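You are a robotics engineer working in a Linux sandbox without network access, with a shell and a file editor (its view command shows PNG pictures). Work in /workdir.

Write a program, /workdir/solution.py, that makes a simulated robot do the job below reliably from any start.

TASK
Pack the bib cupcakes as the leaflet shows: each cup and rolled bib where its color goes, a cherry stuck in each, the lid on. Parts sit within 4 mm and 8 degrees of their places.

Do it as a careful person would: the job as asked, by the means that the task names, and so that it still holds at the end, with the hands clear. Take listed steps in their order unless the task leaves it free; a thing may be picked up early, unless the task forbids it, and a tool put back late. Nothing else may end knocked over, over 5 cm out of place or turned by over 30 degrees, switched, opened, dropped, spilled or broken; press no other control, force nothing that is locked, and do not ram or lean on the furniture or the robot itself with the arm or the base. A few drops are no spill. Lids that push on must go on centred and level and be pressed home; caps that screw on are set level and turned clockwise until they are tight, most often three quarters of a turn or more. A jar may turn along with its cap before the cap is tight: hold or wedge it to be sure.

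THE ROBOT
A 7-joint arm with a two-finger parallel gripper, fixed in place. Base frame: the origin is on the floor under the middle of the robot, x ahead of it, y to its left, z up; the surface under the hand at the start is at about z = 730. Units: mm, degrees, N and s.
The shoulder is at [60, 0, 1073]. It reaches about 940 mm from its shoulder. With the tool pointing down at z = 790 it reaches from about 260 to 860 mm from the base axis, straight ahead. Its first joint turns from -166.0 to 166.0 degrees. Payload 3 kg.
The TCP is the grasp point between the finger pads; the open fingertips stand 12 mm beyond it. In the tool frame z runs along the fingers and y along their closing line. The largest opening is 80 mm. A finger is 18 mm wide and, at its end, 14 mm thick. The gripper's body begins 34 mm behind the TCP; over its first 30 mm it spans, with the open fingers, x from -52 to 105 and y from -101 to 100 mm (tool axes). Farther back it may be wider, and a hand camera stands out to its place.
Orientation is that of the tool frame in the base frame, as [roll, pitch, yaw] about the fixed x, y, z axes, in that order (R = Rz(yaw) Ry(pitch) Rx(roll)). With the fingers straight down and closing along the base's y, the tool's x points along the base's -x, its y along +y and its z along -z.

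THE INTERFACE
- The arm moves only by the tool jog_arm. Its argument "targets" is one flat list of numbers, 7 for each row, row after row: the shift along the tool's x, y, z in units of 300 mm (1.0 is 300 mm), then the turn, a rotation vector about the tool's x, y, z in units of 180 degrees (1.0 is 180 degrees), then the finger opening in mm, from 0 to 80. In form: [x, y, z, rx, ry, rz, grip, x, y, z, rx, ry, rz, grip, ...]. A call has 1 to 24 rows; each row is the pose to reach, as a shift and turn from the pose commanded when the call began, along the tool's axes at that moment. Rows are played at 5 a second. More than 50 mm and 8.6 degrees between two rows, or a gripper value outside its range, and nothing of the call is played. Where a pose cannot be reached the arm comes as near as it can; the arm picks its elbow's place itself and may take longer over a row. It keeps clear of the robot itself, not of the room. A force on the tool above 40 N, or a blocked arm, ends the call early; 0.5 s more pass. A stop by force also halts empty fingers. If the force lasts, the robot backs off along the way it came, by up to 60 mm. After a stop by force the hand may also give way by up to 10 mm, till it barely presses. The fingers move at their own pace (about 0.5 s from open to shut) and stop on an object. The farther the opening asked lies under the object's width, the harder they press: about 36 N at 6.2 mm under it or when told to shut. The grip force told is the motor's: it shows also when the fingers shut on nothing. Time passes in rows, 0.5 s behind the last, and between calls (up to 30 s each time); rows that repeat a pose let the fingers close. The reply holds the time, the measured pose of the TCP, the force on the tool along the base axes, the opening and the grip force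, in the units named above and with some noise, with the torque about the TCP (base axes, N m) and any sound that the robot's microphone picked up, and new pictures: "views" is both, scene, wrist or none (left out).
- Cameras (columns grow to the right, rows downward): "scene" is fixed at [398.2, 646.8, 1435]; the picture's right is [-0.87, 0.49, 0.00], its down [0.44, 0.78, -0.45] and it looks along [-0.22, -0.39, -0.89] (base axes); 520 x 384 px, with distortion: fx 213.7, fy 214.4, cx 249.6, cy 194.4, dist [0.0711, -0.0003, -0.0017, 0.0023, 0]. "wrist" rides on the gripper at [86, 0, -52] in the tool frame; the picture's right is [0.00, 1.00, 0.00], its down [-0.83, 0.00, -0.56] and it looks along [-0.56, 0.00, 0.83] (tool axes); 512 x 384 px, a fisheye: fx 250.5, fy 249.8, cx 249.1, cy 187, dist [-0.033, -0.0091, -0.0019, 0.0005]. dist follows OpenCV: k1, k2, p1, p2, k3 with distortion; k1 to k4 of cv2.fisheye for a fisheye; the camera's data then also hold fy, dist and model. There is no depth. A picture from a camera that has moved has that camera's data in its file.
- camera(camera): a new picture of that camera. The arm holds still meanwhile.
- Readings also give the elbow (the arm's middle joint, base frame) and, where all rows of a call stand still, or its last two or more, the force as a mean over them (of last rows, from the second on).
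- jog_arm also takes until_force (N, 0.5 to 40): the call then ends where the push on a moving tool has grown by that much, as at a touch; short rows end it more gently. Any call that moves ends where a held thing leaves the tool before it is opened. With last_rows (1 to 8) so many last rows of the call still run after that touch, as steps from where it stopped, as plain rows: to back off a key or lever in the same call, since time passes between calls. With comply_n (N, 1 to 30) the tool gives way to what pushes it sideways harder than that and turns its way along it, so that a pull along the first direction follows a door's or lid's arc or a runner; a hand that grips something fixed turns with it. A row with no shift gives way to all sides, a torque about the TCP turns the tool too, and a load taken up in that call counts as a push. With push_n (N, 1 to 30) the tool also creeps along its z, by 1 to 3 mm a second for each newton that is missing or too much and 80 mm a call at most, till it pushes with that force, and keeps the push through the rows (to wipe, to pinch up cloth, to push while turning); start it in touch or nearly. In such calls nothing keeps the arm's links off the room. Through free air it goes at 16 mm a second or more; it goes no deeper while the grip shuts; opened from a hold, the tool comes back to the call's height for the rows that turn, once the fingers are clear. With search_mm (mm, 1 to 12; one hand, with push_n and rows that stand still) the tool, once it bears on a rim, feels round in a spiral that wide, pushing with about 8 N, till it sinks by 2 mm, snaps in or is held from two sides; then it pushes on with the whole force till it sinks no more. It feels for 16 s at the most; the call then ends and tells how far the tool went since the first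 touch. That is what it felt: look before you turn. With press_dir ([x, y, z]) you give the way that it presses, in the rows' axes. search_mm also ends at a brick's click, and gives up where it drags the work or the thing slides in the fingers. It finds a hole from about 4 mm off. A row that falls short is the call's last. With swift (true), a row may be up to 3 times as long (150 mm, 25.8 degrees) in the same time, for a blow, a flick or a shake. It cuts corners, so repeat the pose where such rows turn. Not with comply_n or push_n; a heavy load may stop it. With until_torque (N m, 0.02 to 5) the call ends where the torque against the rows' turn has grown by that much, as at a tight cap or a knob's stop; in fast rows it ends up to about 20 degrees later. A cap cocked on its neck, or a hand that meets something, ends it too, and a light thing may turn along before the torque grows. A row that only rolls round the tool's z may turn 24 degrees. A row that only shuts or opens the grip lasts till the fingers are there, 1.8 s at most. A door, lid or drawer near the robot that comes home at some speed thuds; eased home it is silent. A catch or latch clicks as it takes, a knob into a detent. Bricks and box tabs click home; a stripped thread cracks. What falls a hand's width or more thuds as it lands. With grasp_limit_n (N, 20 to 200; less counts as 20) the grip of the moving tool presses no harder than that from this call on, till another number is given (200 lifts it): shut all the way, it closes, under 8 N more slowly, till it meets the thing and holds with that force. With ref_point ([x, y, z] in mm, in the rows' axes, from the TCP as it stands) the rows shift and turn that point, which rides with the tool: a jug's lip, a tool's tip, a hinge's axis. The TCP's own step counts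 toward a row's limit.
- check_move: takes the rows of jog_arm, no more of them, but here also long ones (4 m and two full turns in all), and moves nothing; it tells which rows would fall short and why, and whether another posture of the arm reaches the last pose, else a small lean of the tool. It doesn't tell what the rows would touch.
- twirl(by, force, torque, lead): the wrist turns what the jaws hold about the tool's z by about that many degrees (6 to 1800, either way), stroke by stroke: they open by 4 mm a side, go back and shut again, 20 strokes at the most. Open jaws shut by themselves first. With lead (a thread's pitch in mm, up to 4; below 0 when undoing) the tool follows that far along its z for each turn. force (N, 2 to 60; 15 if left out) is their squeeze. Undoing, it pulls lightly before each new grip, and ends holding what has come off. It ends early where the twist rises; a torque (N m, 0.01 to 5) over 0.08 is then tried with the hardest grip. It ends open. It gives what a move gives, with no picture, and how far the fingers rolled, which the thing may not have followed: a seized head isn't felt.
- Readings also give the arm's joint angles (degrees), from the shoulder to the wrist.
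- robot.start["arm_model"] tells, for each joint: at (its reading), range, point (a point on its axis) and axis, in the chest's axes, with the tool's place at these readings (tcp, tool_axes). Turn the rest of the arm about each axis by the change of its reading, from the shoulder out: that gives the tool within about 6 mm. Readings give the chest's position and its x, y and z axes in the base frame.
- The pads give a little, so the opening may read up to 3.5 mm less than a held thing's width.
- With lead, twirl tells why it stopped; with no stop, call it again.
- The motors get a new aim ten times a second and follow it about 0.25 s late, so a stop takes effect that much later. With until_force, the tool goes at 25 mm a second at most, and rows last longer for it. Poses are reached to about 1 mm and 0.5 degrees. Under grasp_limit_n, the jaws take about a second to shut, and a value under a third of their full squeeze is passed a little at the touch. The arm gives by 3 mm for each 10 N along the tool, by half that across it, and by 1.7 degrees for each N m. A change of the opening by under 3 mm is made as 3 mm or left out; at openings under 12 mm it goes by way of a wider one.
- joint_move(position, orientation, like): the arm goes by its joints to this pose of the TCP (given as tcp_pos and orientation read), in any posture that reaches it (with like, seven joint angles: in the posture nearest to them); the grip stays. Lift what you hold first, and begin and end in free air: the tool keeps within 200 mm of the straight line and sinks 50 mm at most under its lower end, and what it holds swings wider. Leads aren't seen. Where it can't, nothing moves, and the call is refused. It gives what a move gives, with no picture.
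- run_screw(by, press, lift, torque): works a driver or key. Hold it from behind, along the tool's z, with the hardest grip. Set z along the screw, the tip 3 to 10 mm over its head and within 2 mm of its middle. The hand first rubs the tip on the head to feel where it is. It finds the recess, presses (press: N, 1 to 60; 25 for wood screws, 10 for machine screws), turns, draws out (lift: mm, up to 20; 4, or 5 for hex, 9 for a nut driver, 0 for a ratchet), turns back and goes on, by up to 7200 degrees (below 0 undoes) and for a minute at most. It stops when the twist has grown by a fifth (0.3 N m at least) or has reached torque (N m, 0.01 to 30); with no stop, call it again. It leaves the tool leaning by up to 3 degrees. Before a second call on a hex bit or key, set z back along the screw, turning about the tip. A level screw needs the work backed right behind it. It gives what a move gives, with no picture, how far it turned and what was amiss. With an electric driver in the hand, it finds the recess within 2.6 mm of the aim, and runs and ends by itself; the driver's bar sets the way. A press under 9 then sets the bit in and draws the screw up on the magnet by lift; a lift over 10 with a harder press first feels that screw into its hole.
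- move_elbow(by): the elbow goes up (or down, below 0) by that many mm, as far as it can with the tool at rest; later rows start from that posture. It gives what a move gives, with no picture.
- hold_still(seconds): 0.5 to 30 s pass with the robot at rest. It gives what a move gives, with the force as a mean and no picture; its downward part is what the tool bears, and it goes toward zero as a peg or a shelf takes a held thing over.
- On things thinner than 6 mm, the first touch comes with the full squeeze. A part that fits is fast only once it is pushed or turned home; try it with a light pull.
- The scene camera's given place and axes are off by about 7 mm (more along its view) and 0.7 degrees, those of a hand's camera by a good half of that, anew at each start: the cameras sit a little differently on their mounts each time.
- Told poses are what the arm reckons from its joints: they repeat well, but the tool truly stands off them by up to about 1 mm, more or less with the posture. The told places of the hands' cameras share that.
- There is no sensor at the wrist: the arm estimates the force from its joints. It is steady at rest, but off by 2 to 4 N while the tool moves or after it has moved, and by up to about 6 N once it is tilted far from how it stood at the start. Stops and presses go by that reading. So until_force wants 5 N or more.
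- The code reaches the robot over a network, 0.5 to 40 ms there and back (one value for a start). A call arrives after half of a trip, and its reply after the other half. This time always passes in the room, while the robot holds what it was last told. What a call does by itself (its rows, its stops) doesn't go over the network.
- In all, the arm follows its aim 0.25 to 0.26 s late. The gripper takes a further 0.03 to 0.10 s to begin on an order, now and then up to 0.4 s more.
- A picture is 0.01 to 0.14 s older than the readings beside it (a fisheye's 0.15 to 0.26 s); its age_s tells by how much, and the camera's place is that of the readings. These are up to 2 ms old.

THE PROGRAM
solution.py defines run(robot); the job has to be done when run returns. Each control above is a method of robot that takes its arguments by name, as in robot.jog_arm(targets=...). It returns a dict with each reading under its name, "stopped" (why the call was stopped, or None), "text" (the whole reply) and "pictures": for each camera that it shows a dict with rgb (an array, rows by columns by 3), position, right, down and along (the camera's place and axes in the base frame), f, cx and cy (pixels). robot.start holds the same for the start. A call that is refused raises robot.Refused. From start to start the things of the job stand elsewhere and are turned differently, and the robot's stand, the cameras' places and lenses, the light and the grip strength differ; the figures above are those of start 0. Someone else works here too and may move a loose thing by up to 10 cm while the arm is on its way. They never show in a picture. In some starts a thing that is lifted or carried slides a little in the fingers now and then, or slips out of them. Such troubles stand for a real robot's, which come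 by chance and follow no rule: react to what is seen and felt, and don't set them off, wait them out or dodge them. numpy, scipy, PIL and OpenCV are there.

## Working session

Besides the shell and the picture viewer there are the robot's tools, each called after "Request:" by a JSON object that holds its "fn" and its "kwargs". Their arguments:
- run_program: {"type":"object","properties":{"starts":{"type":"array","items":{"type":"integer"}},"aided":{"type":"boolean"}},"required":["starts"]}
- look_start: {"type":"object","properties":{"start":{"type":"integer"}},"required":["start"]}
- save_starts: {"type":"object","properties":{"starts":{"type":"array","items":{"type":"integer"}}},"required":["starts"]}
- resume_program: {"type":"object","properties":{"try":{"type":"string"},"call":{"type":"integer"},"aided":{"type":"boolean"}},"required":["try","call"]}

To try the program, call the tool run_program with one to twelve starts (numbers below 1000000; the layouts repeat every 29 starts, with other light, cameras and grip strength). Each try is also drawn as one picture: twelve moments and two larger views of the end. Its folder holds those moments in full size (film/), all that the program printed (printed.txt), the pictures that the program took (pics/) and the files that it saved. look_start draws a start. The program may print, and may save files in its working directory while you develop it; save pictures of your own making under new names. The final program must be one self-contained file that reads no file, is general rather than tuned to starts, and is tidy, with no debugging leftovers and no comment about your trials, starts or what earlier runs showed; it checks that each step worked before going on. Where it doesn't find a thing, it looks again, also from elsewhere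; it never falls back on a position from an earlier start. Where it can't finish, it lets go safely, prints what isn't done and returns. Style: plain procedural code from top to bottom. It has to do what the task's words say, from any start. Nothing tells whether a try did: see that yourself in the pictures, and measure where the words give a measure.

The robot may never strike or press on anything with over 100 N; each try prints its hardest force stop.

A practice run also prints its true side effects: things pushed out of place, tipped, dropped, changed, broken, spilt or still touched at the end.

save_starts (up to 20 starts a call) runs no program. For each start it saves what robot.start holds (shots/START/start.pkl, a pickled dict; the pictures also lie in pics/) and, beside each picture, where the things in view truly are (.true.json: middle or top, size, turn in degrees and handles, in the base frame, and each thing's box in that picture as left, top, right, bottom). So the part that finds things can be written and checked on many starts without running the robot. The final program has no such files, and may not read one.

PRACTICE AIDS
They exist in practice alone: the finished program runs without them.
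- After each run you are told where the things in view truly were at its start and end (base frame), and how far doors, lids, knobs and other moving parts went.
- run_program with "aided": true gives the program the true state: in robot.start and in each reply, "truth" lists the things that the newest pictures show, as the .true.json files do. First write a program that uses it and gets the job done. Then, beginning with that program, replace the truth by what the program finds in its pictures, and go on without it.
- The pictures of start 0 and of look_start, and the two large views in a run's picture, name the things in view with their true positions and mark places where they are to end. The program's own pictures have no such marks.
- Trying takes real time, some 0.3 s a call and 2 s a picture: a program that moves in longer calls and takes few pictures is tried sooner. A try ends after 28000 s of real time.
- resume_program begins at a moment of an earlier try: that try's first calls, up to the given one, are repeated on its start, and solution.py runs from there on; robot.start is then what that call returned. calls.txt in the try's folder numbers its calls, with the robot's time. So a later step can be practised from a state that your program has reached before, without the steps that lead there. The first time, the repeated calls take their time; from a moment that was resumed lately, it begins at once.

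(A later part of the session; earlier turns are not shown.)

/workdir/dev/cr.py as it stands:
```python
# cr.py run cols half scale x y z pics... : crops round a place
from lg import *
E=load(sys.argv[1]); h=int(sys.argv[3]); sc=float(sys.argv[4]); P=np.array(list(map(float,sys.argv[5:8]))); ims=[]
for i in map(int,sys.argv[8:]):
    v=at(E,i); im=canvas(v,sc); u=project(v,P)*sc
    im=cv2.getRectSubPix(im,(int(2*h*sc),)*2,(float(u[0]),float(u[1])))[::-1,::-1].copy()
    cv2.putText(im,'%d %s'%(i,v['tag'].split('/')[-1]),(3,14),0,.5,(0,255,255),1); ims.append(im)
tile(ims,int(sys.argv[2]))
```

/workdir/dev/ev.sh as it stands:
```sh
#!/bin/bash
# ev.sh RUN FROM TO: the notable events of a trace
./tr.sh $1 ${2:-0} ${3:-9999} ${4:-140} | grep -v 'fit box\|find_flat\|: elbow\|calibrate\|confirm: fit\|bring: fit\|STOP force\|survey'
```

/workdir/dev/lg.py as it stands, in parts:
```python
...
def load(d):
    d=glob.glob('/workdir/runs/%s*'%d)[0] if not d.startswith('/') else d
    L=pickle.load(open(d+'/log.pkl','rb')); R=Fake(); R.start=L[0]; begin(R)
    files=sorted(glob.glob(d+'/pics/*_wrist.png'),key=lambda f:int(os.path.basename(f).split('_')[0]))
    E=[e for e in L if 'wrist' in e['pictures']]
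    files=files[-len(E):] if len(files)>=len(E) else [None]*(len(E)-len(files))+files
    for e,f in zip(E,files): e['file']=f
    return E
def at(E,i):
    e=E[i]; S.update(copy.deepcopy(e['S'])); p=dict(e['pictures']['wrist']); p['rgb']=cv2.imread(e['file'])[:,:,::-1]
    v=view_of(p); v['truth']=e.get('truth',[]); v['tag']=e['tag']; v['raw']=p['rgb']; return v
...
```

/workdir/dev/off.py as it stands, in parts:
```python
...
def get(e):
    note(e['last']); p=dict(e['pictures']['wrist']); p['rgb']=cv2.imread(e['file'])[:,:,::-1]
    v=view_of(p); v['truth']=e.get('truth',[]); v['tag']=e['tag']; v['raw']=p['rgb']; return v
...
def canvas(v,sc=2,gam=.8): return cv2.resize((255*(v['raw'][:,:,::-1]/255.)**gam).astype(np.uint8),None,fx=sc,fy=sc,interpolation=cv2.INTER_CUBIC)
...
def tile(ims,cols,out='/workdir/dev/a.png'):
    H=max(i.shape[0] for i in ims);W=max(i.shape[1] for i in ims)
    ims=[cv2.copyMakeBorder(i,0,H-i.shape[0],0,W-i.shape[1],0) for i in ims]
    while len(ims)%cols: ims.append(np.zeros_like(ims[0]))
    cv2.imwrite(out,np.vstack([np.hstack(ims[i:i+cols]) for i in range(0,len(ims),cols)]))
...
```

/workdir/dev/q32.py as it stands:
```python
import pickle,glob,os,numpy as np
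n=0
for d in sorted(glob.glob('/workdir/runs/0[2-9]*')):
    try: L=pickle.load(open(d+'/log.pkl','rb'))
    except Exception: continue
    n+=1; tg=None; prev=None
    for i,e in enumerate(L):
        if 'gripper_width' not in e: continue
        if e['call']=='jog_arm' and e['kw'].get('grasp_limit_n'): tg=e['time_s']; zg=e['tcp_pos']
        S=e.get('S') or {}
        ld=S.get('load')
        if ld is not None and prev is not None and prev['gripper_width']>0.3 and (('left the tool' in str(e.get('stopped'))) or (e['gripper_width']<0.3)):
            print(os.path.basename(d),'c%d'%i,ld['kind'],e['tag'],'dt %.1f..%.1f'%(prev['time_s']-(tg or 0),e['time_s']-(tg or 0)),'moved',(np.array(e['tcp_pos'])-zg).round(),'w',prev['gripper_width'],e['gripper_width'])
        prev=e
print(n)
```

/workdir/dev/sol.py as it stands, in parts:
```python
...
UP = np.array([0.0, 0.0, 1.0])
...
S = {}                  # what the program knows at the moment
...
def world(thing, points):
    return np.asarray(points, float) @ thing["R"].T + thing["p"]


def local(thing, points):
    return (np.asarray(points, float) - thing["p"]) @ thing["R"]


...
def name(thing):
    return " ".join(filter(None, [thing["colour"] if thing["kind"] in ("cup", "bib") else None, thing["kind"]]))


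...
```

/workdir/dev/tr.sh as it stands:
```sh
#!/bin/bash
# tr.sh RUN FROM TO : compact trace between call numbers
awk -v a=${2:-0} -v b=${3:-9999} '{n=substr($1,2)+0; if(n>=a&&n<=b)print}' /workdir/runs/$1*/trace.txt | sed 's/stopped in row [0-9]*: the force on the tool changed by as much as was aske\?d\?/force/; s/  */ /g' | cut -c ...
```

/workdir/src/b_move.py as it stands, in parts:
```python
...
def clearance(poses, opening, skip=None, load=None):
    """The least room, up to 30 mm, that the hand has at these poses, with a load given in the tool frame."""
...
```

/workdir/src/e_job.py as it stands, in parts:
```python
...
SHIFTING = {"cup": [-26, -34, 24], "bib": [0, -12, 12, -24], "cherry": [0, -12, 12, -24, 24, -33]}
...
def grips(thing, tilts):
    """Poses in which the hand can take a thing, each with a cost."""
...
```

Request:
{"fn": "run_program", "kwargs": {"starts": [244,245,246,247,248,249,250,251,252,253,254,255]}}

```text
start 244: the program ran to its end; ended at 1968 s after 1001 calls; force stops 0; side effects: none; picture: runs/037_start244/film.png
truly, at the start (base frame, mm): cupcake box middle [378.0, 548.0, 748.0], turned -46.0 degrees; card insert middle [128.0, 693.0, 759.0], turned -47.0 degrees; clear lid middle [269.0, 826.0, 783.0], turned -47.0 degrees; baking cup middle [445.0, 301.0, 754.0], turned -25.0 degrees; rolled bib middle [663.0, 380.0, 763.0], turned -45.0 degrees; felt cherry pick middle [661.0, 499.0, 757.0], turned -45.0 degrees; baking cup middle [589.0, 189.0, 754.0], turned -45.0 degrees; rolled bib middle [538.0, 373.0, 763.0], turned 25.0 degrees; felt cherry pick middle [702.0, 458.0, 757.0], turned -45.0 degrees; baking cup middle [610.0, 327.0, 754.0], turned -156.0 degrees; rolled bib middle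 [530.0, 247.0, 763.0], turned 95.0 degrees; felt cherry pick middle [718.0, 338.0, 741.0], turned -79.0 degrees; baking cup middle [591.0, 448.0, 754.0], turned -104.0 degrees; rolled bib middle [680.0, 271.0, 763.0], turned -20.0 degrees; felt cherry pick middle [748.0, 373.0, 741.0], turned 173.0 degrees; bib tray middle [626.0, 343.0, 739.0], turned -45.0 degrees
truly, at the end (base frame, mm): cupcake box middle [378.0, 548.0, 748.0], turned -46.0 degrees; card insert middle [378.0, 548.0, 758.0], turned -46.0 degrees; clear lid middle [269.0, 826.0, 783.0], turned -47.0 degrees; baking cup middle [376.0, 491.0, 753.0], turned -28.0 degrees; rolled bib middle [378.0, 605.0, 765.0], turned -43.0 degrees; felt cherry pick middle [320.0, 550.0, 791.0], turned -44.0 degrees; baking cup middle [320.0, 549.0, 753.0], turned -47.0 degrees; rolled bib middle [435.0, 547.0, 765.0], turned 22.0 degrees; felt cherry pick middle [482.0, 903.0, 736.0], turned 124.0 degrees; baking cup middle [436.0, 547.0, 753.0], turned 174.0 degrees; rolled bib middle [320.0, 551.0, 765.0], turned 94.0 degrees; felt cherry pick middle [376.0, 491.0, 791.0], turned -91.0 degrees; baking cup middle [379.0, 606.0, 753.0], turned -30.0 degrees; rolled bib middle [375.0, 491.0, 765.0], turned -20.0 degrees; felt cherry pick middle [379.0, 604.0, 791.0], turned -150.0 degrees; lid tray middle [200.0, 761.0, 736.0], turned -47.0 degrees
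Trouble: the brown cup is not where it was.
Trouble: the arm stopped: stopped in row 8: the held thing left the tool; the commanded pose is now the measured one.
Trouble: no cherry was found.
Trouble: no cherry was found.
Trouble: no cherry was found.
Trouble: no cherry was found.
Trouble: no cherry was found.
Trouble: no cherry was found.
Trouble: no cherry was found.
Trouble: no cherry was found.
Trouble: no cherry was found.
Trouble: no cherry was found.
Trouble: no cherry was found.
Trouble: no cherry was found.
Trouble: no cherry was found.
Not done: the cherry at (40.5, 40.5) in the box.
Not done: the lid at (0, 0) in the box.

start 245: the program ran to its end; ended at 747 s after 341 calls; force stops 0; side effects: none; picture: runs/037_start245/film.png
truly, at the start (base frame, mm): cupcake box middle [484.0, 450.0, 748.0], turned -95.0 degrees; card insert middle [181.0, 518.0, 757.0], turned 142.0 degrees; clear lid middle [332.0, 699.0, 783.0], turned -45.0 degrees; baking cup middle [790.0, 210.0, 754.0], turned -49.0 degrees; rolled bib middle [512.0, 203.0, 763.0], turned -137.0 degrees; felt cherry pick middle [712.0, 371.0, 757.0], turned -46.0 degrees; baking cup middle [636.0, 35.0, 754.0], turned 156.0 degrees; rolled bib middle [597.0, 269.0, 763.0], turned -93.0 degrees; felt cherry pick middle [746.0, 275.0, 741.0], turned -67.0 degrees; baking cup middle [645.0, 187.0, 754.0], turned -46.0 degrees; rolled bib middle [557.0, 109.0, 763.0], turned 25.0 degrees; felt cherry pick middle [793.0, 288.0, 757.0], turned -46.0 degrees; baking cup middle [686.0, 318.0, 754.0], turned 46.0 degrees; rolled bib middle [730.0, 153.0, 763.0], turned 155.0 degrees; felt cherry pick middle [669.0, 253.0, 741.0], turned -13.0 degrees; bib tray middle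 [674.0, 215.0, 739.0], turned -46.0 degrees
truly, at the end (base frame, mm): cupcake box middle [485.0, 450.0, 748.0], turned -95.0 degrees; card insert middle [486.0, 450.0, 758.0], turned 85.0 degrees; clear lid middle [486.0, 450.0, 800.0], turned -5.0 degrees; baking cup middle [529.0, 487.0, 753.0], turned -39.0 degrees; rolled bib middle [529.0, 487.0, 765.0], turned -130.0 degrees; felt cherry pick middle [447.0, 495.0, 791.0], turned -51.0 degrees; baking cup middle [447.0, 495.0, 753.0], turned -55.0 degrees; rolled bib middle [522.0, 407.0, 765.0], turned -98.0 degrees; felt cherry pick middle [521.0, 407.0, 791.0], turned -176.0 degrees; baking cup middle [522.0, 406.0, 753.0], turned 83.0 degrees; rolled bib middle [447.0, 494.0, 765.0], turned 23.0 degrees; felt cherry pick middle [440.0, 414.0, 791.0], turned -51.0 degrees; baking cup middle [442.0, 414.0, 753.0], turned 87.0 degrees; rolled bib middle [441.0, 414.0, 765.0], turned 149.0 degrees; felt cherry pick middle [529.0, 488.0, 791.0], turned -154.0 degrees; lid tray middle [265.0, 633.0, 736.0], turned -45.0 degrees
The box is packed.

start 246: the program ran to its end; ended at 866 s after 393 calls; force stops 0; side effects: none; picture: runs/037_start246/film.png
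truly, at the start (base frame, mm): cupcake box middle [364.0, 362.0, 748.0], turned -19.0 degrees; card insert middle [121.0, 555.0, 759.0], turned -50.0 degrees; clear lid middle [268.0, 679.0, 783.0], turned -50.0 degrees; baking cup middle [465.0, 165.0, 754.0], turned -44.0 degrees; rolled bib middle [628.0, 231.0, 763.0], turned -137.0 degrees; felt cherry pick middle [653.0, 360.0, 757.0], turned -45.0 degrees; baking cup middle [584.0, 49.0, 754.0], turned -44.0 degrees; rolled bib middle [531.0, 232.0, 763.0], turned 26.0 degrees; felt cherry pick middle [725.0, 247.0, 741.0], turned -77.0 degrees; baking cup middle [590.0, 174.0, 754.0], turned -44.0 degrees; rolled bib middle [525.0, 107.0, 763.0], turned 96.0 degrees; felt cherry pick middle [721.0, 164.0, 741.0], turned 101.0 degrees; baking cup middle [579.0, 300.0, 754.0], turned -58.0 degrees; rolled bib middle [645.0, 102.0, 763.0], turned 175.0 degrees; felt cherry pick middle [667.0, 295.0, 741.0], turned -171.0 degrees
truly, at the end (base frame, mm): cupcake box middle [364.0, 362.0, 748.0], turned -19.0 degrees; card insert middle [365.0, 362.0, 758.0], turned -19.0 degrees; clear lid middle [363.0, 362.0, 800.0], turned -18.0 degrees; baking cup middle [339.0, 413.0, 753.0], turned 162.0 degrees; rolled bib middle [339.0, 414.0, 765.0], turned -140.0 degrees; felt cherry pick middle [312.0, 335.0, 791.0], turned -49.0 degrees; baking cup middle [416.0, 388.0, 753.0], turned 163.0 degrees; rolled bib middle [416.0, 387.0, 765.0], turned 21.0 degrees; felt cherry pick middle [391.0, 311.0, 791.0], turned 174.0 degrees; baking cup middle [313.0, 337.0, 753.0], turned 20.0 degrees; rolled bib middle [313.0, 336.0, 765.0], turned 90.0 degrees; felt cherry pick middle [339.0, 413.0, 791.0], turned -123.0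 degrees; baking cup middle [391.0, 311.0, 753.0], turned -77.0 degrees; rolled bib middle [391.0, 310.0, 765.0], turned 170.0 degrees; felt cherry pick middle [416.0, 387.0, 791.0], turned -177.0 degrees; bib cupcake leaflet middle [603.0, 646.0, 863.0], turned -46.0 degrees
Trouble: the white cup is not where it was.
The box is packed.

start 247: the program ran to its end; ended at 717 s after 331 calls; force stops 0; side effects: none; picture: runs/037_start247/film.png
truly, at the start (base frame, mm): cupcake box middle [403.0, 481.0, 748.0], turned 102.0 degrees; card insert middle [132.0, 603.0, 759.0], turned -39.0 degrees; clear lid middle [254.0, 752.0, 783.0], turned -39.0 degrees; baking cup middle [469.0, 157.0, 754.0], turned -45.0 degrees; rolled bib middle [643.0, 224.0, 763.0], turned -146.0 degrees; felt cherry pick middle [666.0, 282.0, 741.0], turned -6.0 degrees; baking cup middle [586.0, 39.0, 754.0], turned -45.0 degrees; rolled bib middle [513.0, 209.0, 763.0], turned 130.0 degrees; felt cherry pick middle [700.0, 308.0, 757.0], turned -45.0 degrees; baking cup middle [594.0, 164.0, 754.0], turned -45.0 degrees; rolled bib middle [543.0, 103.0, 763.0], turned 163.0 degrees; felt cherry pick middle [697.0, 159.0, 741.0], turned 23.0 degrees; baking cup middle [613.0, 311.0, 754.0], turned -62.0 degrees; rolled bib middle [653.0, 105.0, 763.0], turned 165.0 degrees; felt cherry pick middle [782.0, 226.0, 757.0], turned -45.0 degrees; bib tray middle [623.0, 193.0, 739.0], turned -45.0 degrees
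truly, at the end (base frame, mm): cupcake box middle [403.0, 481.0, 748.0], turned 103.0 degrees; card insert middle [402.0, 480.0, 758.0], turned -77.0 degrees; clear lid middle [402.0, 481.0, 800.0], turned -77.0 degrees; baking cup middle [372.0, 433.0, 753.0], turned 14.0 degrees; rolled bib middle [371.0, 432.0, 765.0], turned -150.0 degrees; felt cherry pick middle [371.0, 431.0, 791.0], turned -153.0 degrees; baking cup middle [354.0, 511.0, 753.0], turned -47.0 degrees; rolled bib middle [353.0, 510.0, 765.0], turned 130.0 degrees; felt cherry pick middle [452.0, 449.0, 791.0], turned -49.0 degrees; baking cup middle [451.0, 450.0, 753.0], turned -50.0 degrees; rolled bib middle [452.0, 450.0, 765.0], turned 159.0 degrees; felt cherry pick middle [353.0, 510.0, 791.0], turned -33.0 degrees; baking cup middle [432.0, 529.0, 753.0], turned -11.0 degrees; rolled bib middle [432.0, 529.0, 765.0], turned 164.0 degrees; felt cherry pick middle [432.0, 528.0, 791.0], turned -49.0 degrees; bib cupcake leaflet middle [649.0, 620.0, 863.0], turned -44.0 degrees
The box is packed.

start 248: the program ran to its end; ended at 822 s after 353 calls; force stops 0; side effects: none; picture: runs/037_start248/film.png
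truly, at the start (base frame, mm): cupcake box middle [374.0, 527.0, 748.0], turned 163.0 degrees; card insert middle [107.0, 708.0, 759.0], turned -52.0 degrees; clear lid middle [259.0, 828.0, 783.0], turned -52.0 degrees; baking cup middle [503.0, 262.0, 754.0], turned -44.0 degrees; rolled bib middle [693.0, 326.0, 763.0], turned 129.0 degrees; felt cherry pick middle [687.0, 460.0, 757.0], turned -44.0 degrees; baking cup middle [623.0, 148.0, 754.0], turned -44.0 degrees; rolled bib middle [568.0, 330.0, 763.0], turned 26.0 degrees; felt cherry pick middle [755.0, 297.0, 741.0], turned 76.0 degrees; baking cup middle [628.0, 273.0, 754.0], turned -44.0 degrees; rolled bib middle [563.0, 205.0, 763.0], turned 96.0 degrees; felt cherry pick middle [780.0, 331.0, 741.0], turned -88.0 degrees; baking cup middle [663.0, 404.0, 754.0], turned 125.0 degrees; rolled bib middle [688.0, 216.0, 763.0], turned 166.0 degrees; felt cherry pick middle [740.0, 243.0, 741.0], turned -153.0 degrees; bib tray middle [656.0, 303.0, 739.0], turned -44.0 degrees
truly, at the end (base frame, mm): cupcake box middle [375.0, 528.0, 748.0], turned 164.0 degrees; card insert middle [375.0, 528.0, 758.0], turned -16.0 degrees; clear lid middle [374.0, 528.0, 800.0], turned -106.0 degrees; baking cup middle [347.0, 579.0, 753.0], turned -46.0 degrees; rolled bib middle [403.0, 478.0, 765.0], turned 129.0 degrees; felt cherry pick middle [425.0, 556.0, 791.0], turned -45.0 degrees; baking cup middle [426.0, 556.0, 753.0], turned -119.0 degrees; rolled bib middle [325.0, 501.0, 765.0], turned 27.0 degrees; felt cherry pick middle [403.0, 479.0, 791.0], turned -166.0 degrees; baking cup middle [325.0, 501.0, 753.0], turned -17.0 degrees; rolled bib middle [425.0, 557.0, 765.0], turned 96.0 degrees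; felt cherry pick middle [324.0, 502.0, 791.0], turned -84.0 degrees; baking cup middle [403.0, 478.0, 753.0], turned 138.0 degrees; rolled bib middle [347.0, 579.0, 765.0], turned 167.0 degrees; felt cherry pick middle [348.0, 580.0, 791.0], turned -121.0 degrees; lid tray middle [185.0, 769.0, 736.0], turned -52.0 degrees
The box is packed.

start 249: the program ran to its end; ended at 805 s after 356 calls; force stops 0; side effects: none; picture: runs/037_start249/film.png
truly, at the start (base frame, mm): cupcake box middle [417.0, 574.0, 748.0], turned 99.0 degrees; card insert middle [135.0, 633.0, 757.0], turned 145.0 degrees; clear lid middle [286.0, 805.0, 783.0], turned -45.0 degrees; baking cup middle [461.0, 309.0, 754.0], turned -45.0 degrees; rolled bib middle [653.0, 383.0, 763.0], turned -45.0 degrees; felt cherry pick middle [650.0, 502.0, 757.0], turned -45.0 degrees; baking cup middle [579.0, 192.0, 754.0], turned -45.0 degrees; rolled bib middle [528.0, 376.0, 763.0], turned 25.0 degrees; felt cherry pick middle [703.0, 429.0, 741.0], turned -61.0 degrees; baking cup middle [586.0, 317.0, 754.0], turned -45.0 degrees; rolled bib middle [517.0, 239.0, 763.0], turned 12.0 degrees; felt cherry pick middle [716.0, 310.0, 741.0], turned -95.0 degrees; baking cup middle [606.0, 461.0, 754.0], turned -132.0 degrees; rolled bib middle [645.0, 258.0, 763.0], turned 165.0 degrees; felt cherry pick middle [744.0, 350.0, 741.0], turned -99.0 degrees; lid tray middle [220.0, 738.0, 736.0], turned -45.0 degrees
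truly, at the end (base frame, mm): cupcake box middle [417.0, 574.0, 748.0], turned 99.0 degrees; card insert middle [417.0, 575.0, 758.0], turned 99.0 degrees; clear lid middle [417.0, 574.0, 800.0], turned -81.0 degrees; baking cup middle [451.0, 622.0, 753.0], turned -6.0 degrees; rolled bib middle [383.0, 529.0, 765.0], turned -53.0 degrees; felt cherry pick middle [463.0, 540.0, 791.0], turned -53.0 degrees; baking cup middle [463.0, 540.0, 753.0], turned -127.0 degrees; rolled bib middle [370.0, 609.0, 765.0], turned 19.0 degrees; felt cherry pick middle [369.0, 609.0, 791.0], turned 100.0 degrees; baking cup middle [371.0, 607.0, 753.0], turned -43.0 degrees; rolled bib middle [463.0, 541.0, 765.0], turned 6.0 degrees; felt cherry pick middle [452.0, 621.0, 791.0], turned -127.0 degrees; baking cup middle [385.0, 529.0, 753.0], turned -137.0 degrees; rolled bib middle [451.0, 620.0, 765.0], turned 173.0 degrees; felt cherry pick middle [382.0, 528.0, 791.0], turned -127.0 degrees; bib tray middle [615.0, 346.0, 739.0], turned -45.0 degrees
Trouble: the hand met something on its way to the green bib.
The box is packed.

start 250: the program ran to its end; ended at 792 s after 367 calls; force stops 0; side effects: none; picture: runs/037_start250/film.png
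truly, at the start (base frame, mm): cupcake box middle [404.0, 549.0, 748.0], turned 71.0 degrees; card insert middle [78.0, 724.0, 757.0], turned -126.0 degrees; clear lid middle [292.0, 793.0, 783.0], turned -46.0 degrees; baking cup middle [472.0, 306.0, 754.0], turned -45.0 degrees; rolled bib middle [698.0, 384.0, 763.0], turned 3.0 degrees; felt cherry pick middle [661.0, 499.0, 757.0], turned -45.0 degrees; baking cup middle [589.0, 189.0, 754.0], turned -45.0 degrees; rolled bib middle [538.0, 373.0, 763.0], turned 25.0 degrees; felt cherry pick middle [702.0, 458.0, 757.0], turned -45.0 degrees; baking cup middle [597.0, 314.0, 754.0], turned -45.0 degrees; rolled bib middle [530.0, 247.0, 763.0], turned 95.0 degrees; felt cherry pick middle [743.0, 418.0, 757.0], turned -45.0 degrees; baking cup middle [605.0, 439.0, 754.0], turned -45.0 degrees; rolled bib middle [687.0, 255.0, 763.0], turned 47.0 degrees; felt cherry pick middle [731.0, 296.0, 741.0], turned 159.0 degrees
truly, at the end (base frame, mm): cupcake box middle [404.0, 549.0, 748.0], turned 72.0 degrees; card insert middle [404.0, 549.0, 758.0], turned -108.0 degrees; clear lid middle [404.0, 549.0, 800.0], turned -18.0 degrees; baking cup middle [455.0, 575.0, 753.0], turned -133.0 degrees; rolled bib middle [353.0, 523.0, 765.0], turned -2.0 degrees; felt cherry pick middle [454.0, 575.0, 791.0], turned -45.0 degrees; baking cup middle [429.0, 497.0, 753.0], turned 56.0 degrees; rolled bib middle [377.0, 600.0, 765.0], turned 23.0 degrees; felt cherry pick middle [353.0, 522.0, 791.0], turned -47.0 degrees; baking cup middle [378.0, 600.0, 753.0], turned -64.0 degrees; rolled bib middle [430.0, 496.0, 765.0], turned 93.0 degrees; felt cherry pick middle [431.0, 497.0, 791.0], turned -45.0 degrees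; baking cup middle [354.0, 523.0, 753.0], turned -33.0 degrees; rolled bib middle [454.0, 576.0, 765.0], turned 39.0 degrees; felt cherry pick middle [376.0, 601.0, 791.0], turned -150.0 degrees; lid tray middle [224.0, 727.0, 736.0], turned -46.0 degrees
Trouble: the arm stopped: stopped in row 4: the held thing left the tool; the commanded pose is now the measured one.
The box is packed.

start 251: the program ran to its end; ended at 699 s after 325 calls; force stops 0; side effects: none; picture: runs/037_start251/film.png
truly, at the start (base frame, mm): cupcake box middle [712.0, 94.0, 748.0], turned -169.0 degrees; card insert middle [568.0, 389.0, 759.0], turned -91.0 degrees; clear lid middle [761.0, 384.0, 783.0], turned -91.0 degrees; baking cup middle [525.0, -95.0, 754.0], turned -129.0 degrees; rolled bib middle [730.0, -196.0, 763.0], turned -90.0 degrees; felt cherry pick middle [813.0, -110.0, 757.0], turned -90.0 degrees; baking cup middle [542.0, -278.0, 754.0], turned -90.0 degrees; rolled bib middle [719.0, -290.0, 763.0], turned -55.0 degrees; felt cherry pick middle [813.0, -168.0, 757.0], turned -90.0 degrees; baking cup middle [643.0, -156.0, 754.0], turned -73.0 degrees; rolled bib middle [516.0, -209.0, 763.0], turned -178.0 degrees; felt cherry pick middle [573.0, -215.0, 741.0], turned 49.0 degrees; baking cup middle [730.0, -113.0, 754.0], turned -90.0 degrees; rolled bib middle [636.0, -278.0, 763.0], turned 120.0 degrees; felt cherry pick middle [812.0, -284.0, 757.0], turned -90.0 degrees; lid tray middle [667.0, 386.0, 736.0], turned -91.0 degrees
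truly, at the end (base frame, mm): cupcake box middle [712.0, 93.0, 748.0], turned -168.0 degrees; card insert middle [712.0, 93.0, 758.0], turned -168.0 degrees; clear lid middle [711.0, 93.0, 800.0], turned -78.0 degrees; baking cup middle [664.0, 125.0, 753.0], turned -113.0 degrees; rolled bib middle [759.0, 62.0, 765.0], turned -93.0 degrees; felt cherry pick middle [759.0, 61.0, 791.0], turned -92.0 degrees; baking cup middle [743.0, 141.0, 753.0], turned -78.0 degrees; rolled bib middle [679.0, 43.0, 765.0], turned -58.0 degrees; felt cherry pick middle [662.0, 124.0, 791.0], turned -92.0 degrees; baking cup middle [680.0, 44.0, 753.0], turned -61.0 degrees; rolled bib middle [742.0, 142.0, 765.0], turned 178.0 degrees; felt cherry pick middle [680.0, 43.0, 791.0], turned 147.0 degrees; baking cup middle [760.0, 62.0, 753.0], turned 12.0 degrees; rolled bib middle [662.0, 125.0, 765.0], turned 117.0 degrees; bib tray middle [677.0, -196.0, 739.0], turned -90.0 degrees; lid tray middle [667.0, 386.0, 736.0], turned -91.0 degrees
The box is packed.

start 252: the program ran to its end; ended at 704 s after 318 calls; force stops 0; side effects: none; picture: runs/037_start252/film.png
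truly, at the start (base frame, mm): cupcake box middle [407.0, 495.0, 748.0], turned -34.0 degrees; card insert middle [140.0, 605.0, 759.0], turned -51.0 degrees; clear lid middle [290.0, 726.0, 783.0], turned -51.0 degrees; baking cup middle [446.0, 255.0, 754.0], turned -50.0 degrees; rolled bib middle [716.0, 250.0, 763.0], turned 137.0 degrees; felt cherry pick middle [599.0, 421.0, 744.0], turned 26.0 degrees; baking cup middle [554.0, 129.0, 754.0], turned -50.0 degrees; rolled bib middle [496.0, 328.0, 763.0], turned -108.0 degrees; felt cherry pick middle [672.0, 362.0, 741.0], turned 30.0 degrees; baking cup middle [535.0, 265.0, 754.0], turned -140.0 degrees; rolled bib middle [500.0, 192.0, 763.0], turned 90.0 degrees; felt cherry pick middle [726.0, 345.0, 757.0], turned -50.0 degrees; baking cup middle [612.0, 331.0, 754.0], turned -77.0 degrees; rolled bib middle [639.0, 225.0, 763.0], turned -89.0 degrees; felt cherry pick middle [763.0, 301.0, 757.0], turned -50.0 degrees; bib tray middle [603.0, 280.0, 739.0], turned -50.0 degrees
truly, at the end (base frame, mm): cupcake box middle [407.0, 495.0, 748.0], turned -34.0 degrees; card insert middle [408.0, 496.0, 758.0], turned -34.0 degrees; clear lid middle [407.0, 494.0, 800.0], turned -34.0 degrees; baking cup middle [395.0, 552.0, 753.0], turned 32.0 degrees; rolled bib middle [394.0, 552.0, 765.0], turned 133.0 degrees; felt cherry pick middle [395.0, 552.0, 791.0], turned -77.0 degrees; baking cup middle [463.0, 507.0, 753.0], turned -84.0 degrees; rolled bib middle [464.0, 507.0, 765.0], turned -109.0 degrees; felt cherry pick middle [463.0, 508.0, 791.0], turned -170.0 degrees; baking cup middle [352.0, 485.0, 753.0], turned -147.0 degrees; rolled bib middle [352.0, 484.0, 765.0], turned 85.0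 degrees; felt cherry pick middle [352.0, 483.0, 791.0], turned -55.0 degrees; baking cup middle [419.0, 439.0, 753.0], turned -66.0 degrees; rolled bib middle [418.0, 439.0, 765.0], turned -92.0 degrees; felt cherry pick middle [418.0, 438.0, 791.0], turned -54.0 degrees; lid tray middle [217.0, 667.0, 736.0], turned -51.0 degrees
The box is packed.

start 253: the program ran to its end; ended at 1012 s after 460 calls; force stops 0; side effects: none; picture: runs/037_start253/film.png
truly, at the start (base frame, mm): cupcake box middle [368.0, 540.0, 748.0], turned 114.0 degrees; card insert middle [19.0, 727.0, 757.0], turned 48.0 degrees; clear lid middle [209.0, 805.0, 783.0], turned -38.0 degrees; baking cup middle [401.0, 306.0, 754.0], turned -45.0 degrees; rolled bib middle [593.0, 380.0, 763.0], turned -45.0 degrees; felt cherry pick middle [561.0, 492.0, 741.0], turned -106.0 degrees; baking cup middle [518.0, 189.0, 754.0], turned -45.0 degrees; rolled bib middle [467.0, 373.0, 763.0], turned 25.0 degrees; felt cherry pick middle [654.0, 289.0, 741.0], turned 107.0 degrees; baking cup middle [526.0, 314.0, 754.0], turned -45.0 degrees; rolled bib middle [460.0, 247.0, 763.0], turned 95.0 degrees; felt cherry pick middle [655.0, 439.0, 741.0], turned -49.0 degrees; baking cup middle [534.0, 439.0, 754.0], turned -45.0 degrees; rolled bib middle [578.0, 234.0, 763.0], turned -16.0 degrees; felt cherry pick middle [652.0, 363.0, 741.0], turned -138.0 degrees; lid tray middle [151.0, 731.0, 736.0], turned -38.0 degrees
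truly, at the end (base frame, mm): cupcake box middle [367.0, 540.0, 748.0], turned 114.0 degrees; card insert middle [367.0, 540.0, 758.0], turned 114.0 degrees; clear lid middle [209.0, 805.0, 783.0], turned -38.0 degrees; baking cup middle [347.0, 487.0, 753.0], turned -51.0 degrees; rolled bib middle [593.0, 380.0, 763.0], turned -45.0 degrees; felt cherry pick middle [564.0, 499.0, 741.0], turned -90.0 degrees; baking cup middle [314.0, 561.0, 753.0], turned -47.0 degrees; rolled bib middle [467.0, 372.0, 763.0], turned 25.0 degrees; felt cherry pick middle [654.0, 289.0, 741.0], turned 107.0 degrees; baking cup middle [421.0, 518.0, 753.0], turned 30.0 degrees; rolled bib middle [420.0, 518.0, 765.0], turned 89.0 degrees; felt cherry pick middle [655.0, 439.0, 741.0], turned -49.0 degrees; baking cup middle [387.0, 594.0, 753.0], turned 10.0 degrees; rolled bib middle [569.0, 477.0, 762.0], turned -73.0 degrees; felt cherry pick middle [652.0, 363.0, 741.0], turned -139.0 degrees; lid tray middle [151.0, 731.0, 736.0], turned -38.0 degrees
Trouble: the arm stopped: stopped in row 10: the held thing left the tool; the commanded pose is now the measured one.
Trouble: the blue bib is not where it was.
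Trouble: no way to take the blue bib.
Trouble: no blue bib was found.
Trouble: no blue bib was found.
Trouble: no blue bib was found.
Trouble: no way to take the blue bib.
Trouble: the blue bib is not where it was.
Trouble: no way to take the blue bib.
Trouble: no blue bib was found.
Trouble: no blue bib was found.
Trouble: no way to take the blue bib.
Not done: the blue bib at (40.5, -40.5) in the box.
Not done: the pink bib at (-40.5, 40.5) in the box.
Not done: the yellow bib at (40.5, 40.5) in the box.
Not done: the cherry at (-40.5, -40.5) in the box.
Not done: the cherry at (40.5, -40.5) in the box.
Not done: the cherry at (-40.5, 40.5) in the box.
Not done: the cherry at (40.5, 40.5) in the box.
Not done: the lid at (0, 0) in the box.

start 254: the program ran to its end; ended at 732 s after 345 calls; force stops 0; side effects: none; picture: runs/037_start254/film.png
truly, at the start (base frame, mm): cupcake box middle [357.0, 578.0, 748.0], turned 115.0 degrees; card insert middle [100.0, 693.0, 759.0], turned -45.0 degrees; clear lid middle [238.0, 829.0, 783.0], turned -45.0 degrees; baking cup middle [436.0, 342.0, 754.0], turned -45.0 degrees; rolled bib middle [628.0, 416.0, 763.0], turned -45.0 degrees; felt cherry pick middle [625.0, 535.0, 757.0], turned -45.0 degrees; baking cup middle [560.0, 205.0, 754.0], turned 107.0 degrees; rolled bib middle [503.0, 408.0, 763.0], turned 25.0 degrees; felt cherry pick middle [666.0, 494.0, 757.0], turned -45.0 degrees; baking cup middle [561.0, 349.0, 754.0], turned -45.0 degrees; rolled bib middle [495.0, 283.0, 763.0], turned 95.0 degrees; felt cherry pick middle [707.0, 453.0, 757.0], turned -45.0 degrees; baking cup middle [574.0, 499.0, 754.0], turned 59.0 degrees; rolled bib middle [654.0, 337.0,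 763.0], turned 114.0 degrees; felt cherry pick middle [686.0, 389.0, 741.0], turned 38.0 degrees; bib tray middle [590.0, 378.0, 739.0], turned -45.0 degrees
truly, at the end (base frame, mm): cupcake box middle [357.0, 579.0, 748.0], turned 115.0 degrees; card insert middle [357.0, 578.0, 758.0], turned -65.0 degrees; clear lid middle [358.0, 579.0, 800.0], turned -65.0 degrees; baking cup middle [377.0, 632.0, 753.0], turned 9.0 degrees; rolled bib middle [338.0, 525.0, 765.0], turned -50.0 degrees; felt cherry pick middle [337.0, 524.0, 791.0], turned -50.0 degrees; baking cup middle [412.0, 559.0, 753.0], turned 41.0 degrees; rolled bib middle [303.0, 598.0, 765.0], turned 21.0 degrees; felt cherry pick middle [377.0, 632.0, 791.0], turned -48.0 degrees; baking cup middle [303.0, 599.0, 753.0], turned -48.0 degrees; rolled bib middle [411.0, 559.0, 765.0], turned 91.0 degrees; felt cherry pick middle [411.0, 558.0, 791.0], turned -49.0 degrees; baking cup middle [339.0, 525.0, 753.0], turned 53.0 degrees; rolled bib middle [377.0, 632.0, 765.0], turned 109.0 degrees; felt cherry pick middle [303.0, 599.0, 791.0], turned -50.0 degrees; bib tray middle [590.0, 378.0, 739.0], turned -45.0 degrees
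Trouble: the arm stopped: stopped in row 15: the held thing left the tool; the commanded pose is now the measured one.
The box is packed.

start 255: the program ran to its end; ended at 822 s after 368 calls; force stops 0; side effects: none; picture: runs/037_start255/film.png
truly, at the start (base frame, mm): cupcake box middle [488.0, 506.0, 748.0], turned -150.0 degrees; card insert middle [233.0, 582.0, 757.0], turned 49.0 degrees; clear lid middle [323.0, 750.0, 783.0], turned -45.0 degrees; baking cup middle [542.0, 235.0, 754.0], turned -45.0 degrees; rolled bib middle [734.0, 310.0, 763.0], turned -45.0 degrees; felt cherry pick middle [731.0, 429.0, 757.0], turned -45.0 degrees; baking cup middle [660.0, 118.0, 754.0], turned -45.0 degrees; rolled bib middle [609.0, 302.0, 763.0], turned 25.0 degrees; felt cherry pick middle [806.0, 275.0, 741.0], turned 175.0 degrees; baking cup middle [668.0, 243.0, 754.0], turned -45.0 degrees; rolled bib middle [619.0, 182.0, 763.0], turned -20.0 degrees; felt cherry pick middle [813.0, 347.0, 757.0], turned -45.0 degrees; baking cup middle [675.0, 368.0, 754.0], turned -45.0 degrees; rolled bib middle [723.0, 170.0, 763.0], turned -24.0 degrees; felt cherry pick middle [771.0, 227.0, 741.0], turned -158.0 degrees; lid tray middle [257.0, 684.0, 736.0], turned -45.0 degrees
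truly, at the end (base frame, mm): cupcake box middle [489.0, 506.0, 748.0], turned -151.0 degrees; card insert middle [488.0, 506.0, 758.0], turned 29.0 degrees; clear lid middle [489.0, 505.0, 800.0], turned -61.0 degrees; baking cup middle [432.0, 522.0, 753.0], turned -39.0 degrees; rolled bib middle [542.0, 492.0, 765.0], turned -45.0 degrees; felt cherry pick middle [504.0, 561.0, 791.0], turned -49.0 degrees; baking cup middle [503.0, 562.0, 753.0], turned -76.0 degrees; rolled bib middle [472.0, 450.0, 765.0], turned 19.0 degrees; felt cherry pick middle [472.0, 451.0, 791.0], turned -149.0 degrees; baking cup middle [472.0, 451.0, 753.0], turned 44.0 degrees; rolled bib middle [503.0, 562.0, 765.0], turned -21.0 degrees; felt cherry pick middle [431.0, 522.0, 791.0], turned -63.0 degrees; baking cup middle [544.0, 491.0, 753.0], turned -46.0 degrees; rolled bib middle [432.0, 522.0, 765.0], turned -24.0 degrees; felt cherry pick middle [542.0, 493.0, 791.0], turned -166.0 degrees; lid tray middle [257.0, 684.0, 736.0], turned -45.0 degrees
Trouble: the white cup is not where it was.
Trouble: the arm stopped: stopped in row 4: the held thing left the tool; the commanded pose is now the measured one.
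The box is packed.
```

```bash
cd /workdir/dev; ./ev.sh 037_start253 140 260 160 | head -50; echo; grep -n 'STOP\|TROUBLE' ../runs/037_start244/trace.txt | grep -v 'STOP force' | head -6 | cut -c1-220; python q32.py | tail -7
```

```text
c142 p37 : took blue bib pose [578. 234. 864. 28. 0. 0.] w 46.0 j [ 30. 21. -5. 123. 4. 35. -6.]
c143 p37 bring: STOP stopped in row 10: the held thing left the tool; the commanded pose is [465.4 448.6 863.7] F [-2.8 -0.7 -0.1] w 0.0
c143 p37 bring: TROUBLE the arm stopped: stopped in row 10: the held thing left the tool; the commanded pose is now the measured one
c147 p38 : tray [('blue bib', 0.41), ('pink bib', 0.7), ('yellow bib', 0.91)]
c149 p39 take/check_near: fit blue bib 0.18 at [584.7 490.4 734.2] lean 0
c149 p39 take/check_near: TROUBLE the blue bib is not where it was
c152 p40 recover: fit white cup 0.65 at [386.6 593.6 734. ] lean 0
c156 p42 : tray [('blue bib*', 0.48), ('pink bib', 0.76), ('yellow bib', 0.84)]
c160 p44 : examine blue bib [589. 493.4 771.1] at [589. 493.4 771.1] lean 105 {'score': 0.71, 'share': 0.69}
c160 p44 : plan None 0.0s
c160 p44 lay_out/take: plan None 0.0s
c160 p44 lay_out/take: TROUBLE no way to take the blue bib
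c170 p48 : tray [('blue bib', 0.4), ('pink bib', 0.64), ('yellow bib', 0.92)]
c175 p50 find_fallen/find_near: spots [465.2 448.3 735. ] [([558.0, 460.0, 733.0], 0.43)]
c179 p52 find_near/examine: TROUBLE the blue bib is not where it was
c184 p54 find_fallen/find_near: spots [241.9 355.5 735. ] []
c188 p56 find_fallen/find_near: spots [275.2 708.4 735. ] []
c194 p58 find_fallen/find_near: spots [413.8 116.9 735. ] []
c198 p60 find_fallen/find_near: spots [727.7 219.3 735. ] [([560.0, 447.0, 733.0], 0.43)]
c202 p62 find_near/examine: TROUBLE the blue bib is not where it was
c207 p64 find_fallen/find_near: spots [-43.3 427.8 735. ] []
c212 p66 find_fallen/find_near: spots [-63.2 757.4 735. ] []
c212 p66 find_fallen: TROUBLE no blue bib was found
c214 p67 recover: fit white cup 0.68 at [386.9 594.3 734. ] lean 0
c221 p70 : tray [('blue bib*', 0.46), ('pink bib', 0.72), ('yellow bib', 0.79)]
c225 p72 find_fallen/find_near: spots [553.8 342.9 735. ] []
c229 p74 find_fallen/find_near: spots [557.6 516.4 735. ] []
c233 p76 find_fallen/find_near: spots [727.6 219.7 735. ] []
c238 p78 find_fallen/find_near: spots [413.7 117.1 735. ] []
c244 p80 find_fallen/find_near: spots [241.7 355.7 735. ] []
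c248 p82 find_fallen/find_near: spots [274.8 708.6 735. ] []
c252 p84 find_fallen/find_near: spots [-43.5 427.8 735. ] []
c257 p86 find_fallen/find_near: spots [-63.6 757.3 735. ] []
c257 p86 find_fallen: TROUBLE no blue bib was found

15:c28 p10 bring/lower: STOP stopped in row 24: the force on the tool changed by as much as was ask [377.2 548.2 772.3] F [-0.5  1.   0.9] w 2.0
21:c37 p13 take/check_near: TROUBLE the brown cup is not where it was
97:c199 p51 bring: STOP stopped in row 8: the held thing left the tool; the commanded pose is  [531.8 498.4 856. ] F [-0.1 -0.3 -0.6] w 0.0
98:c199 p51 bring: TROUBLE the arm stopped: stopped in row 8: the held thing left the tool; the commanded pose is now the measured one
101:c209 p55 find_near/examine: TROUBLE no way to look at the cherry
104:c218 p59 find_near/examine: TROUBLE the cherry is not where it was
036_start243 c317 cherry take dt 1.5..2.8 moved [-1. -0. 84.] w 16.7 0.0
037_start244 c199 cherry bring dt 5.3..8.1 moved [-169.   39.   84.] w 16.4 0.0
037_start250 c310 cherry take dt 1.5..3.0 moved [ 0. -0. 84.] w 16.8 0.0
037_start253 c143 bib bring dt 2.8..5.7 moved [-114.  214.   85.] w 46.0 0.0
037_start254 c289 cherry bring dt 2.9..7.4 moved [-230.   -4.   91.] w 16.7 0.0
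037_start255 c191 bib take dt 1.5..2.9 moved [ 1.  0. 85.] w 46.4 0.0
74
```

```bash
cd /workdir/dev; python - <<'E'
from lg import *
ims=[]
E=load('037_start251')
for i in (len(E)-2,len(E)-1):
    v=at(E,i); ims.append(canvas(v,1)[::-1,::-1].copy())
tile(ims,2)
E
```

```text
(no output)
```

View /workdir/dev/a.png

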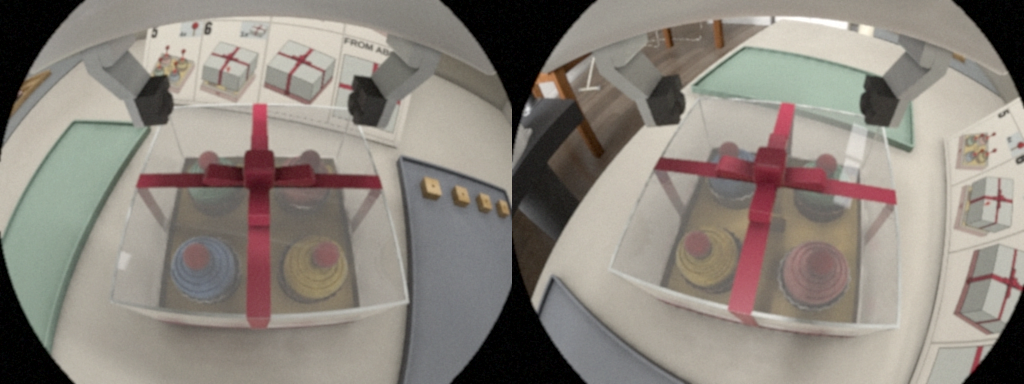

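```bash
cd /workdir/dev; python cr.py 037_start253 4 55 3 569 477 762 38 39 41 42 43 44 51 52
```

```text
(no output)
```

View /workdir/dev/a.png

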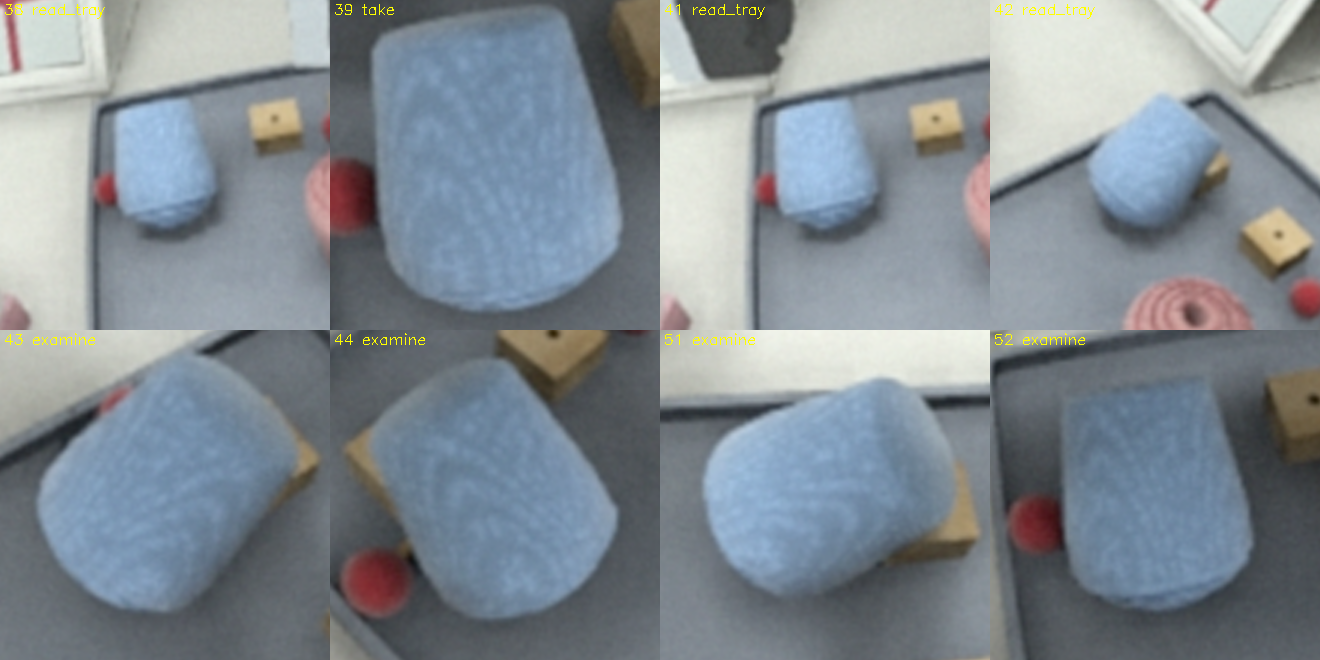

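```bash
cd /workdir/dev; cat > q33.py <<'E'
from lg import *
E=load('037_start253'); at(E,44)
L=pickle.load(open('/workdir/runs/037_start253/log.pkl','rb')); S.update(copy.deepcopy(L[161]['S']))
b=[t for t in S['things'] if t['colour']=='blue'][0]
print(b['p'],b['R'][:,2],local(S['tray'],b['p']),local(S['tray'],world(b,UP*45)))
for c,g in grips(b,SHIFTING['bib']):
    allt=S['things']; out=[]
    for t in allt:
        if t is b: continue
        S['things']=[t]; r=clearance([g],44); r2=clearance([g],58)
        if min(r,r2)<6: out.append((name(t),round(r,1),round(r2,1)))
    S['things']=allt
    print(c,g.round(),out)
E
python q33.py; cat > q34.py <<'E'
import pickle,glob,os,numpy as np
np.set_printoptions(suppress=True,precision=1)
for r,c in [('026_start121',416),('029_start177',191),('033_start215',343),('034_start223',191),('034_start225',228),('036_start242',326),('036_start243',299),('036_start243',317),('037_start244',199),('037_start250',310),('037_start254',289)]:
    L=pickle.load(open('/workdir/runs/%s/log.pkl'%r,'rb')); e=L[c]; ld=e['S']['load']
    nxt=None
    for f in L[c+1:c+40]:
        T=[t for t in f['S']['things'] if t['kind']=='cherry' and not t.get('packed') and t['R'][2,2]<0.7]
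        old=[t['p'] for t in e['S']['things'] if t['kind']=='cherry']
        T=[t for t in T if min([np.linalg.norm(t['p']-o) for o in old]+[99])>8]
        if T: nxt=T[0]['p']; break
    print(r,'tcp',np.array(e['tcp_pos']),'tilt',e['S']['pose'][4].round(),'load',ld['p'],ld['R'][:,2].round(2),'grip',L[c-1]['grasp_force'],'landed',nxt, None if nxt is None else np.linalg.norm(nxt[:2]-e['tcp_pos'][:2]).round())
E
python q34.py
```

```text
[589.  493.4 771.1] [-0.8 -0.6 -0.3] [-82.  131.1  41.1] [-88.   88.   29.6]
0.5 [554. 467. 760. 217. -12.   0.] [('tray', np.float64(2.7), np.float64(2.7)), ('pink bib', np.float64(-3.0), np.float64(-3.0))]
4.5 [551. 465. 758. 217. -12.   0.] [('tray', np.float64(1.6), np.float64(1.6)), ('pink bib', np.float64(-4.1), np.float64(-4.1))]
1.0 [554. 467. 760.  37.  12.   0.] [('tray', np.float64(2.7), np.float64(2.7)), ('pink bib', np.float64(-3.0), np.float64(-3.0)), ('yellow bib', np.float64(-3.3), np.float64(-3.3))]
5.0 [551. 465. 758.  37.  12.   0.] [('tray', np.float64(1.6), np.float64(1.6)), ('pink bib', np.float64(-4.1), np.float64(-4.1)), ('yellow bib', np.float64(-4.4), np.float64(-4.4))]
1.5 [554. 467. 760. 217. -24.   0.] [('tray', np.float64(1.8), np.float64(1.7)), ('pink bib', np.float64(-5.8), np.float64(-5.8))]
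5.5 [551. 465. 758. 217. -24.   0.] [('tray', np.float64(0.6), np.float64(0.6)), ('pink bib', np.float64(-4.7), np.float64(-4.7))]
026_start121 tcp [561.1 337.2 836.4] tilt -39.0 load [-4.5  0.   6.1] [-0.6 -0.  -0.8] grip 28.0 landed [542.4 373.4 743.8] 41.0Traceback (most recent call last):
  File "/workdir/dev/q34.py", line 11, in <module>
    print(r,'tcp',np.array(e['tcp_pos']),'tilt',e['S']['pose'][4].round(),'load',ld['p'],ld['R'][:,2].round(2),'grip',L[c-1]['grasp_force'],'landed',nxt, None if nxt is None else np.linalg.norm(nxt[:2]-e['tcp_pos'][:2]).round())
                                                                                                                      ~~~~~~^^^^^^^^^^^^^^^
KeyError: 'grasp_force'
```

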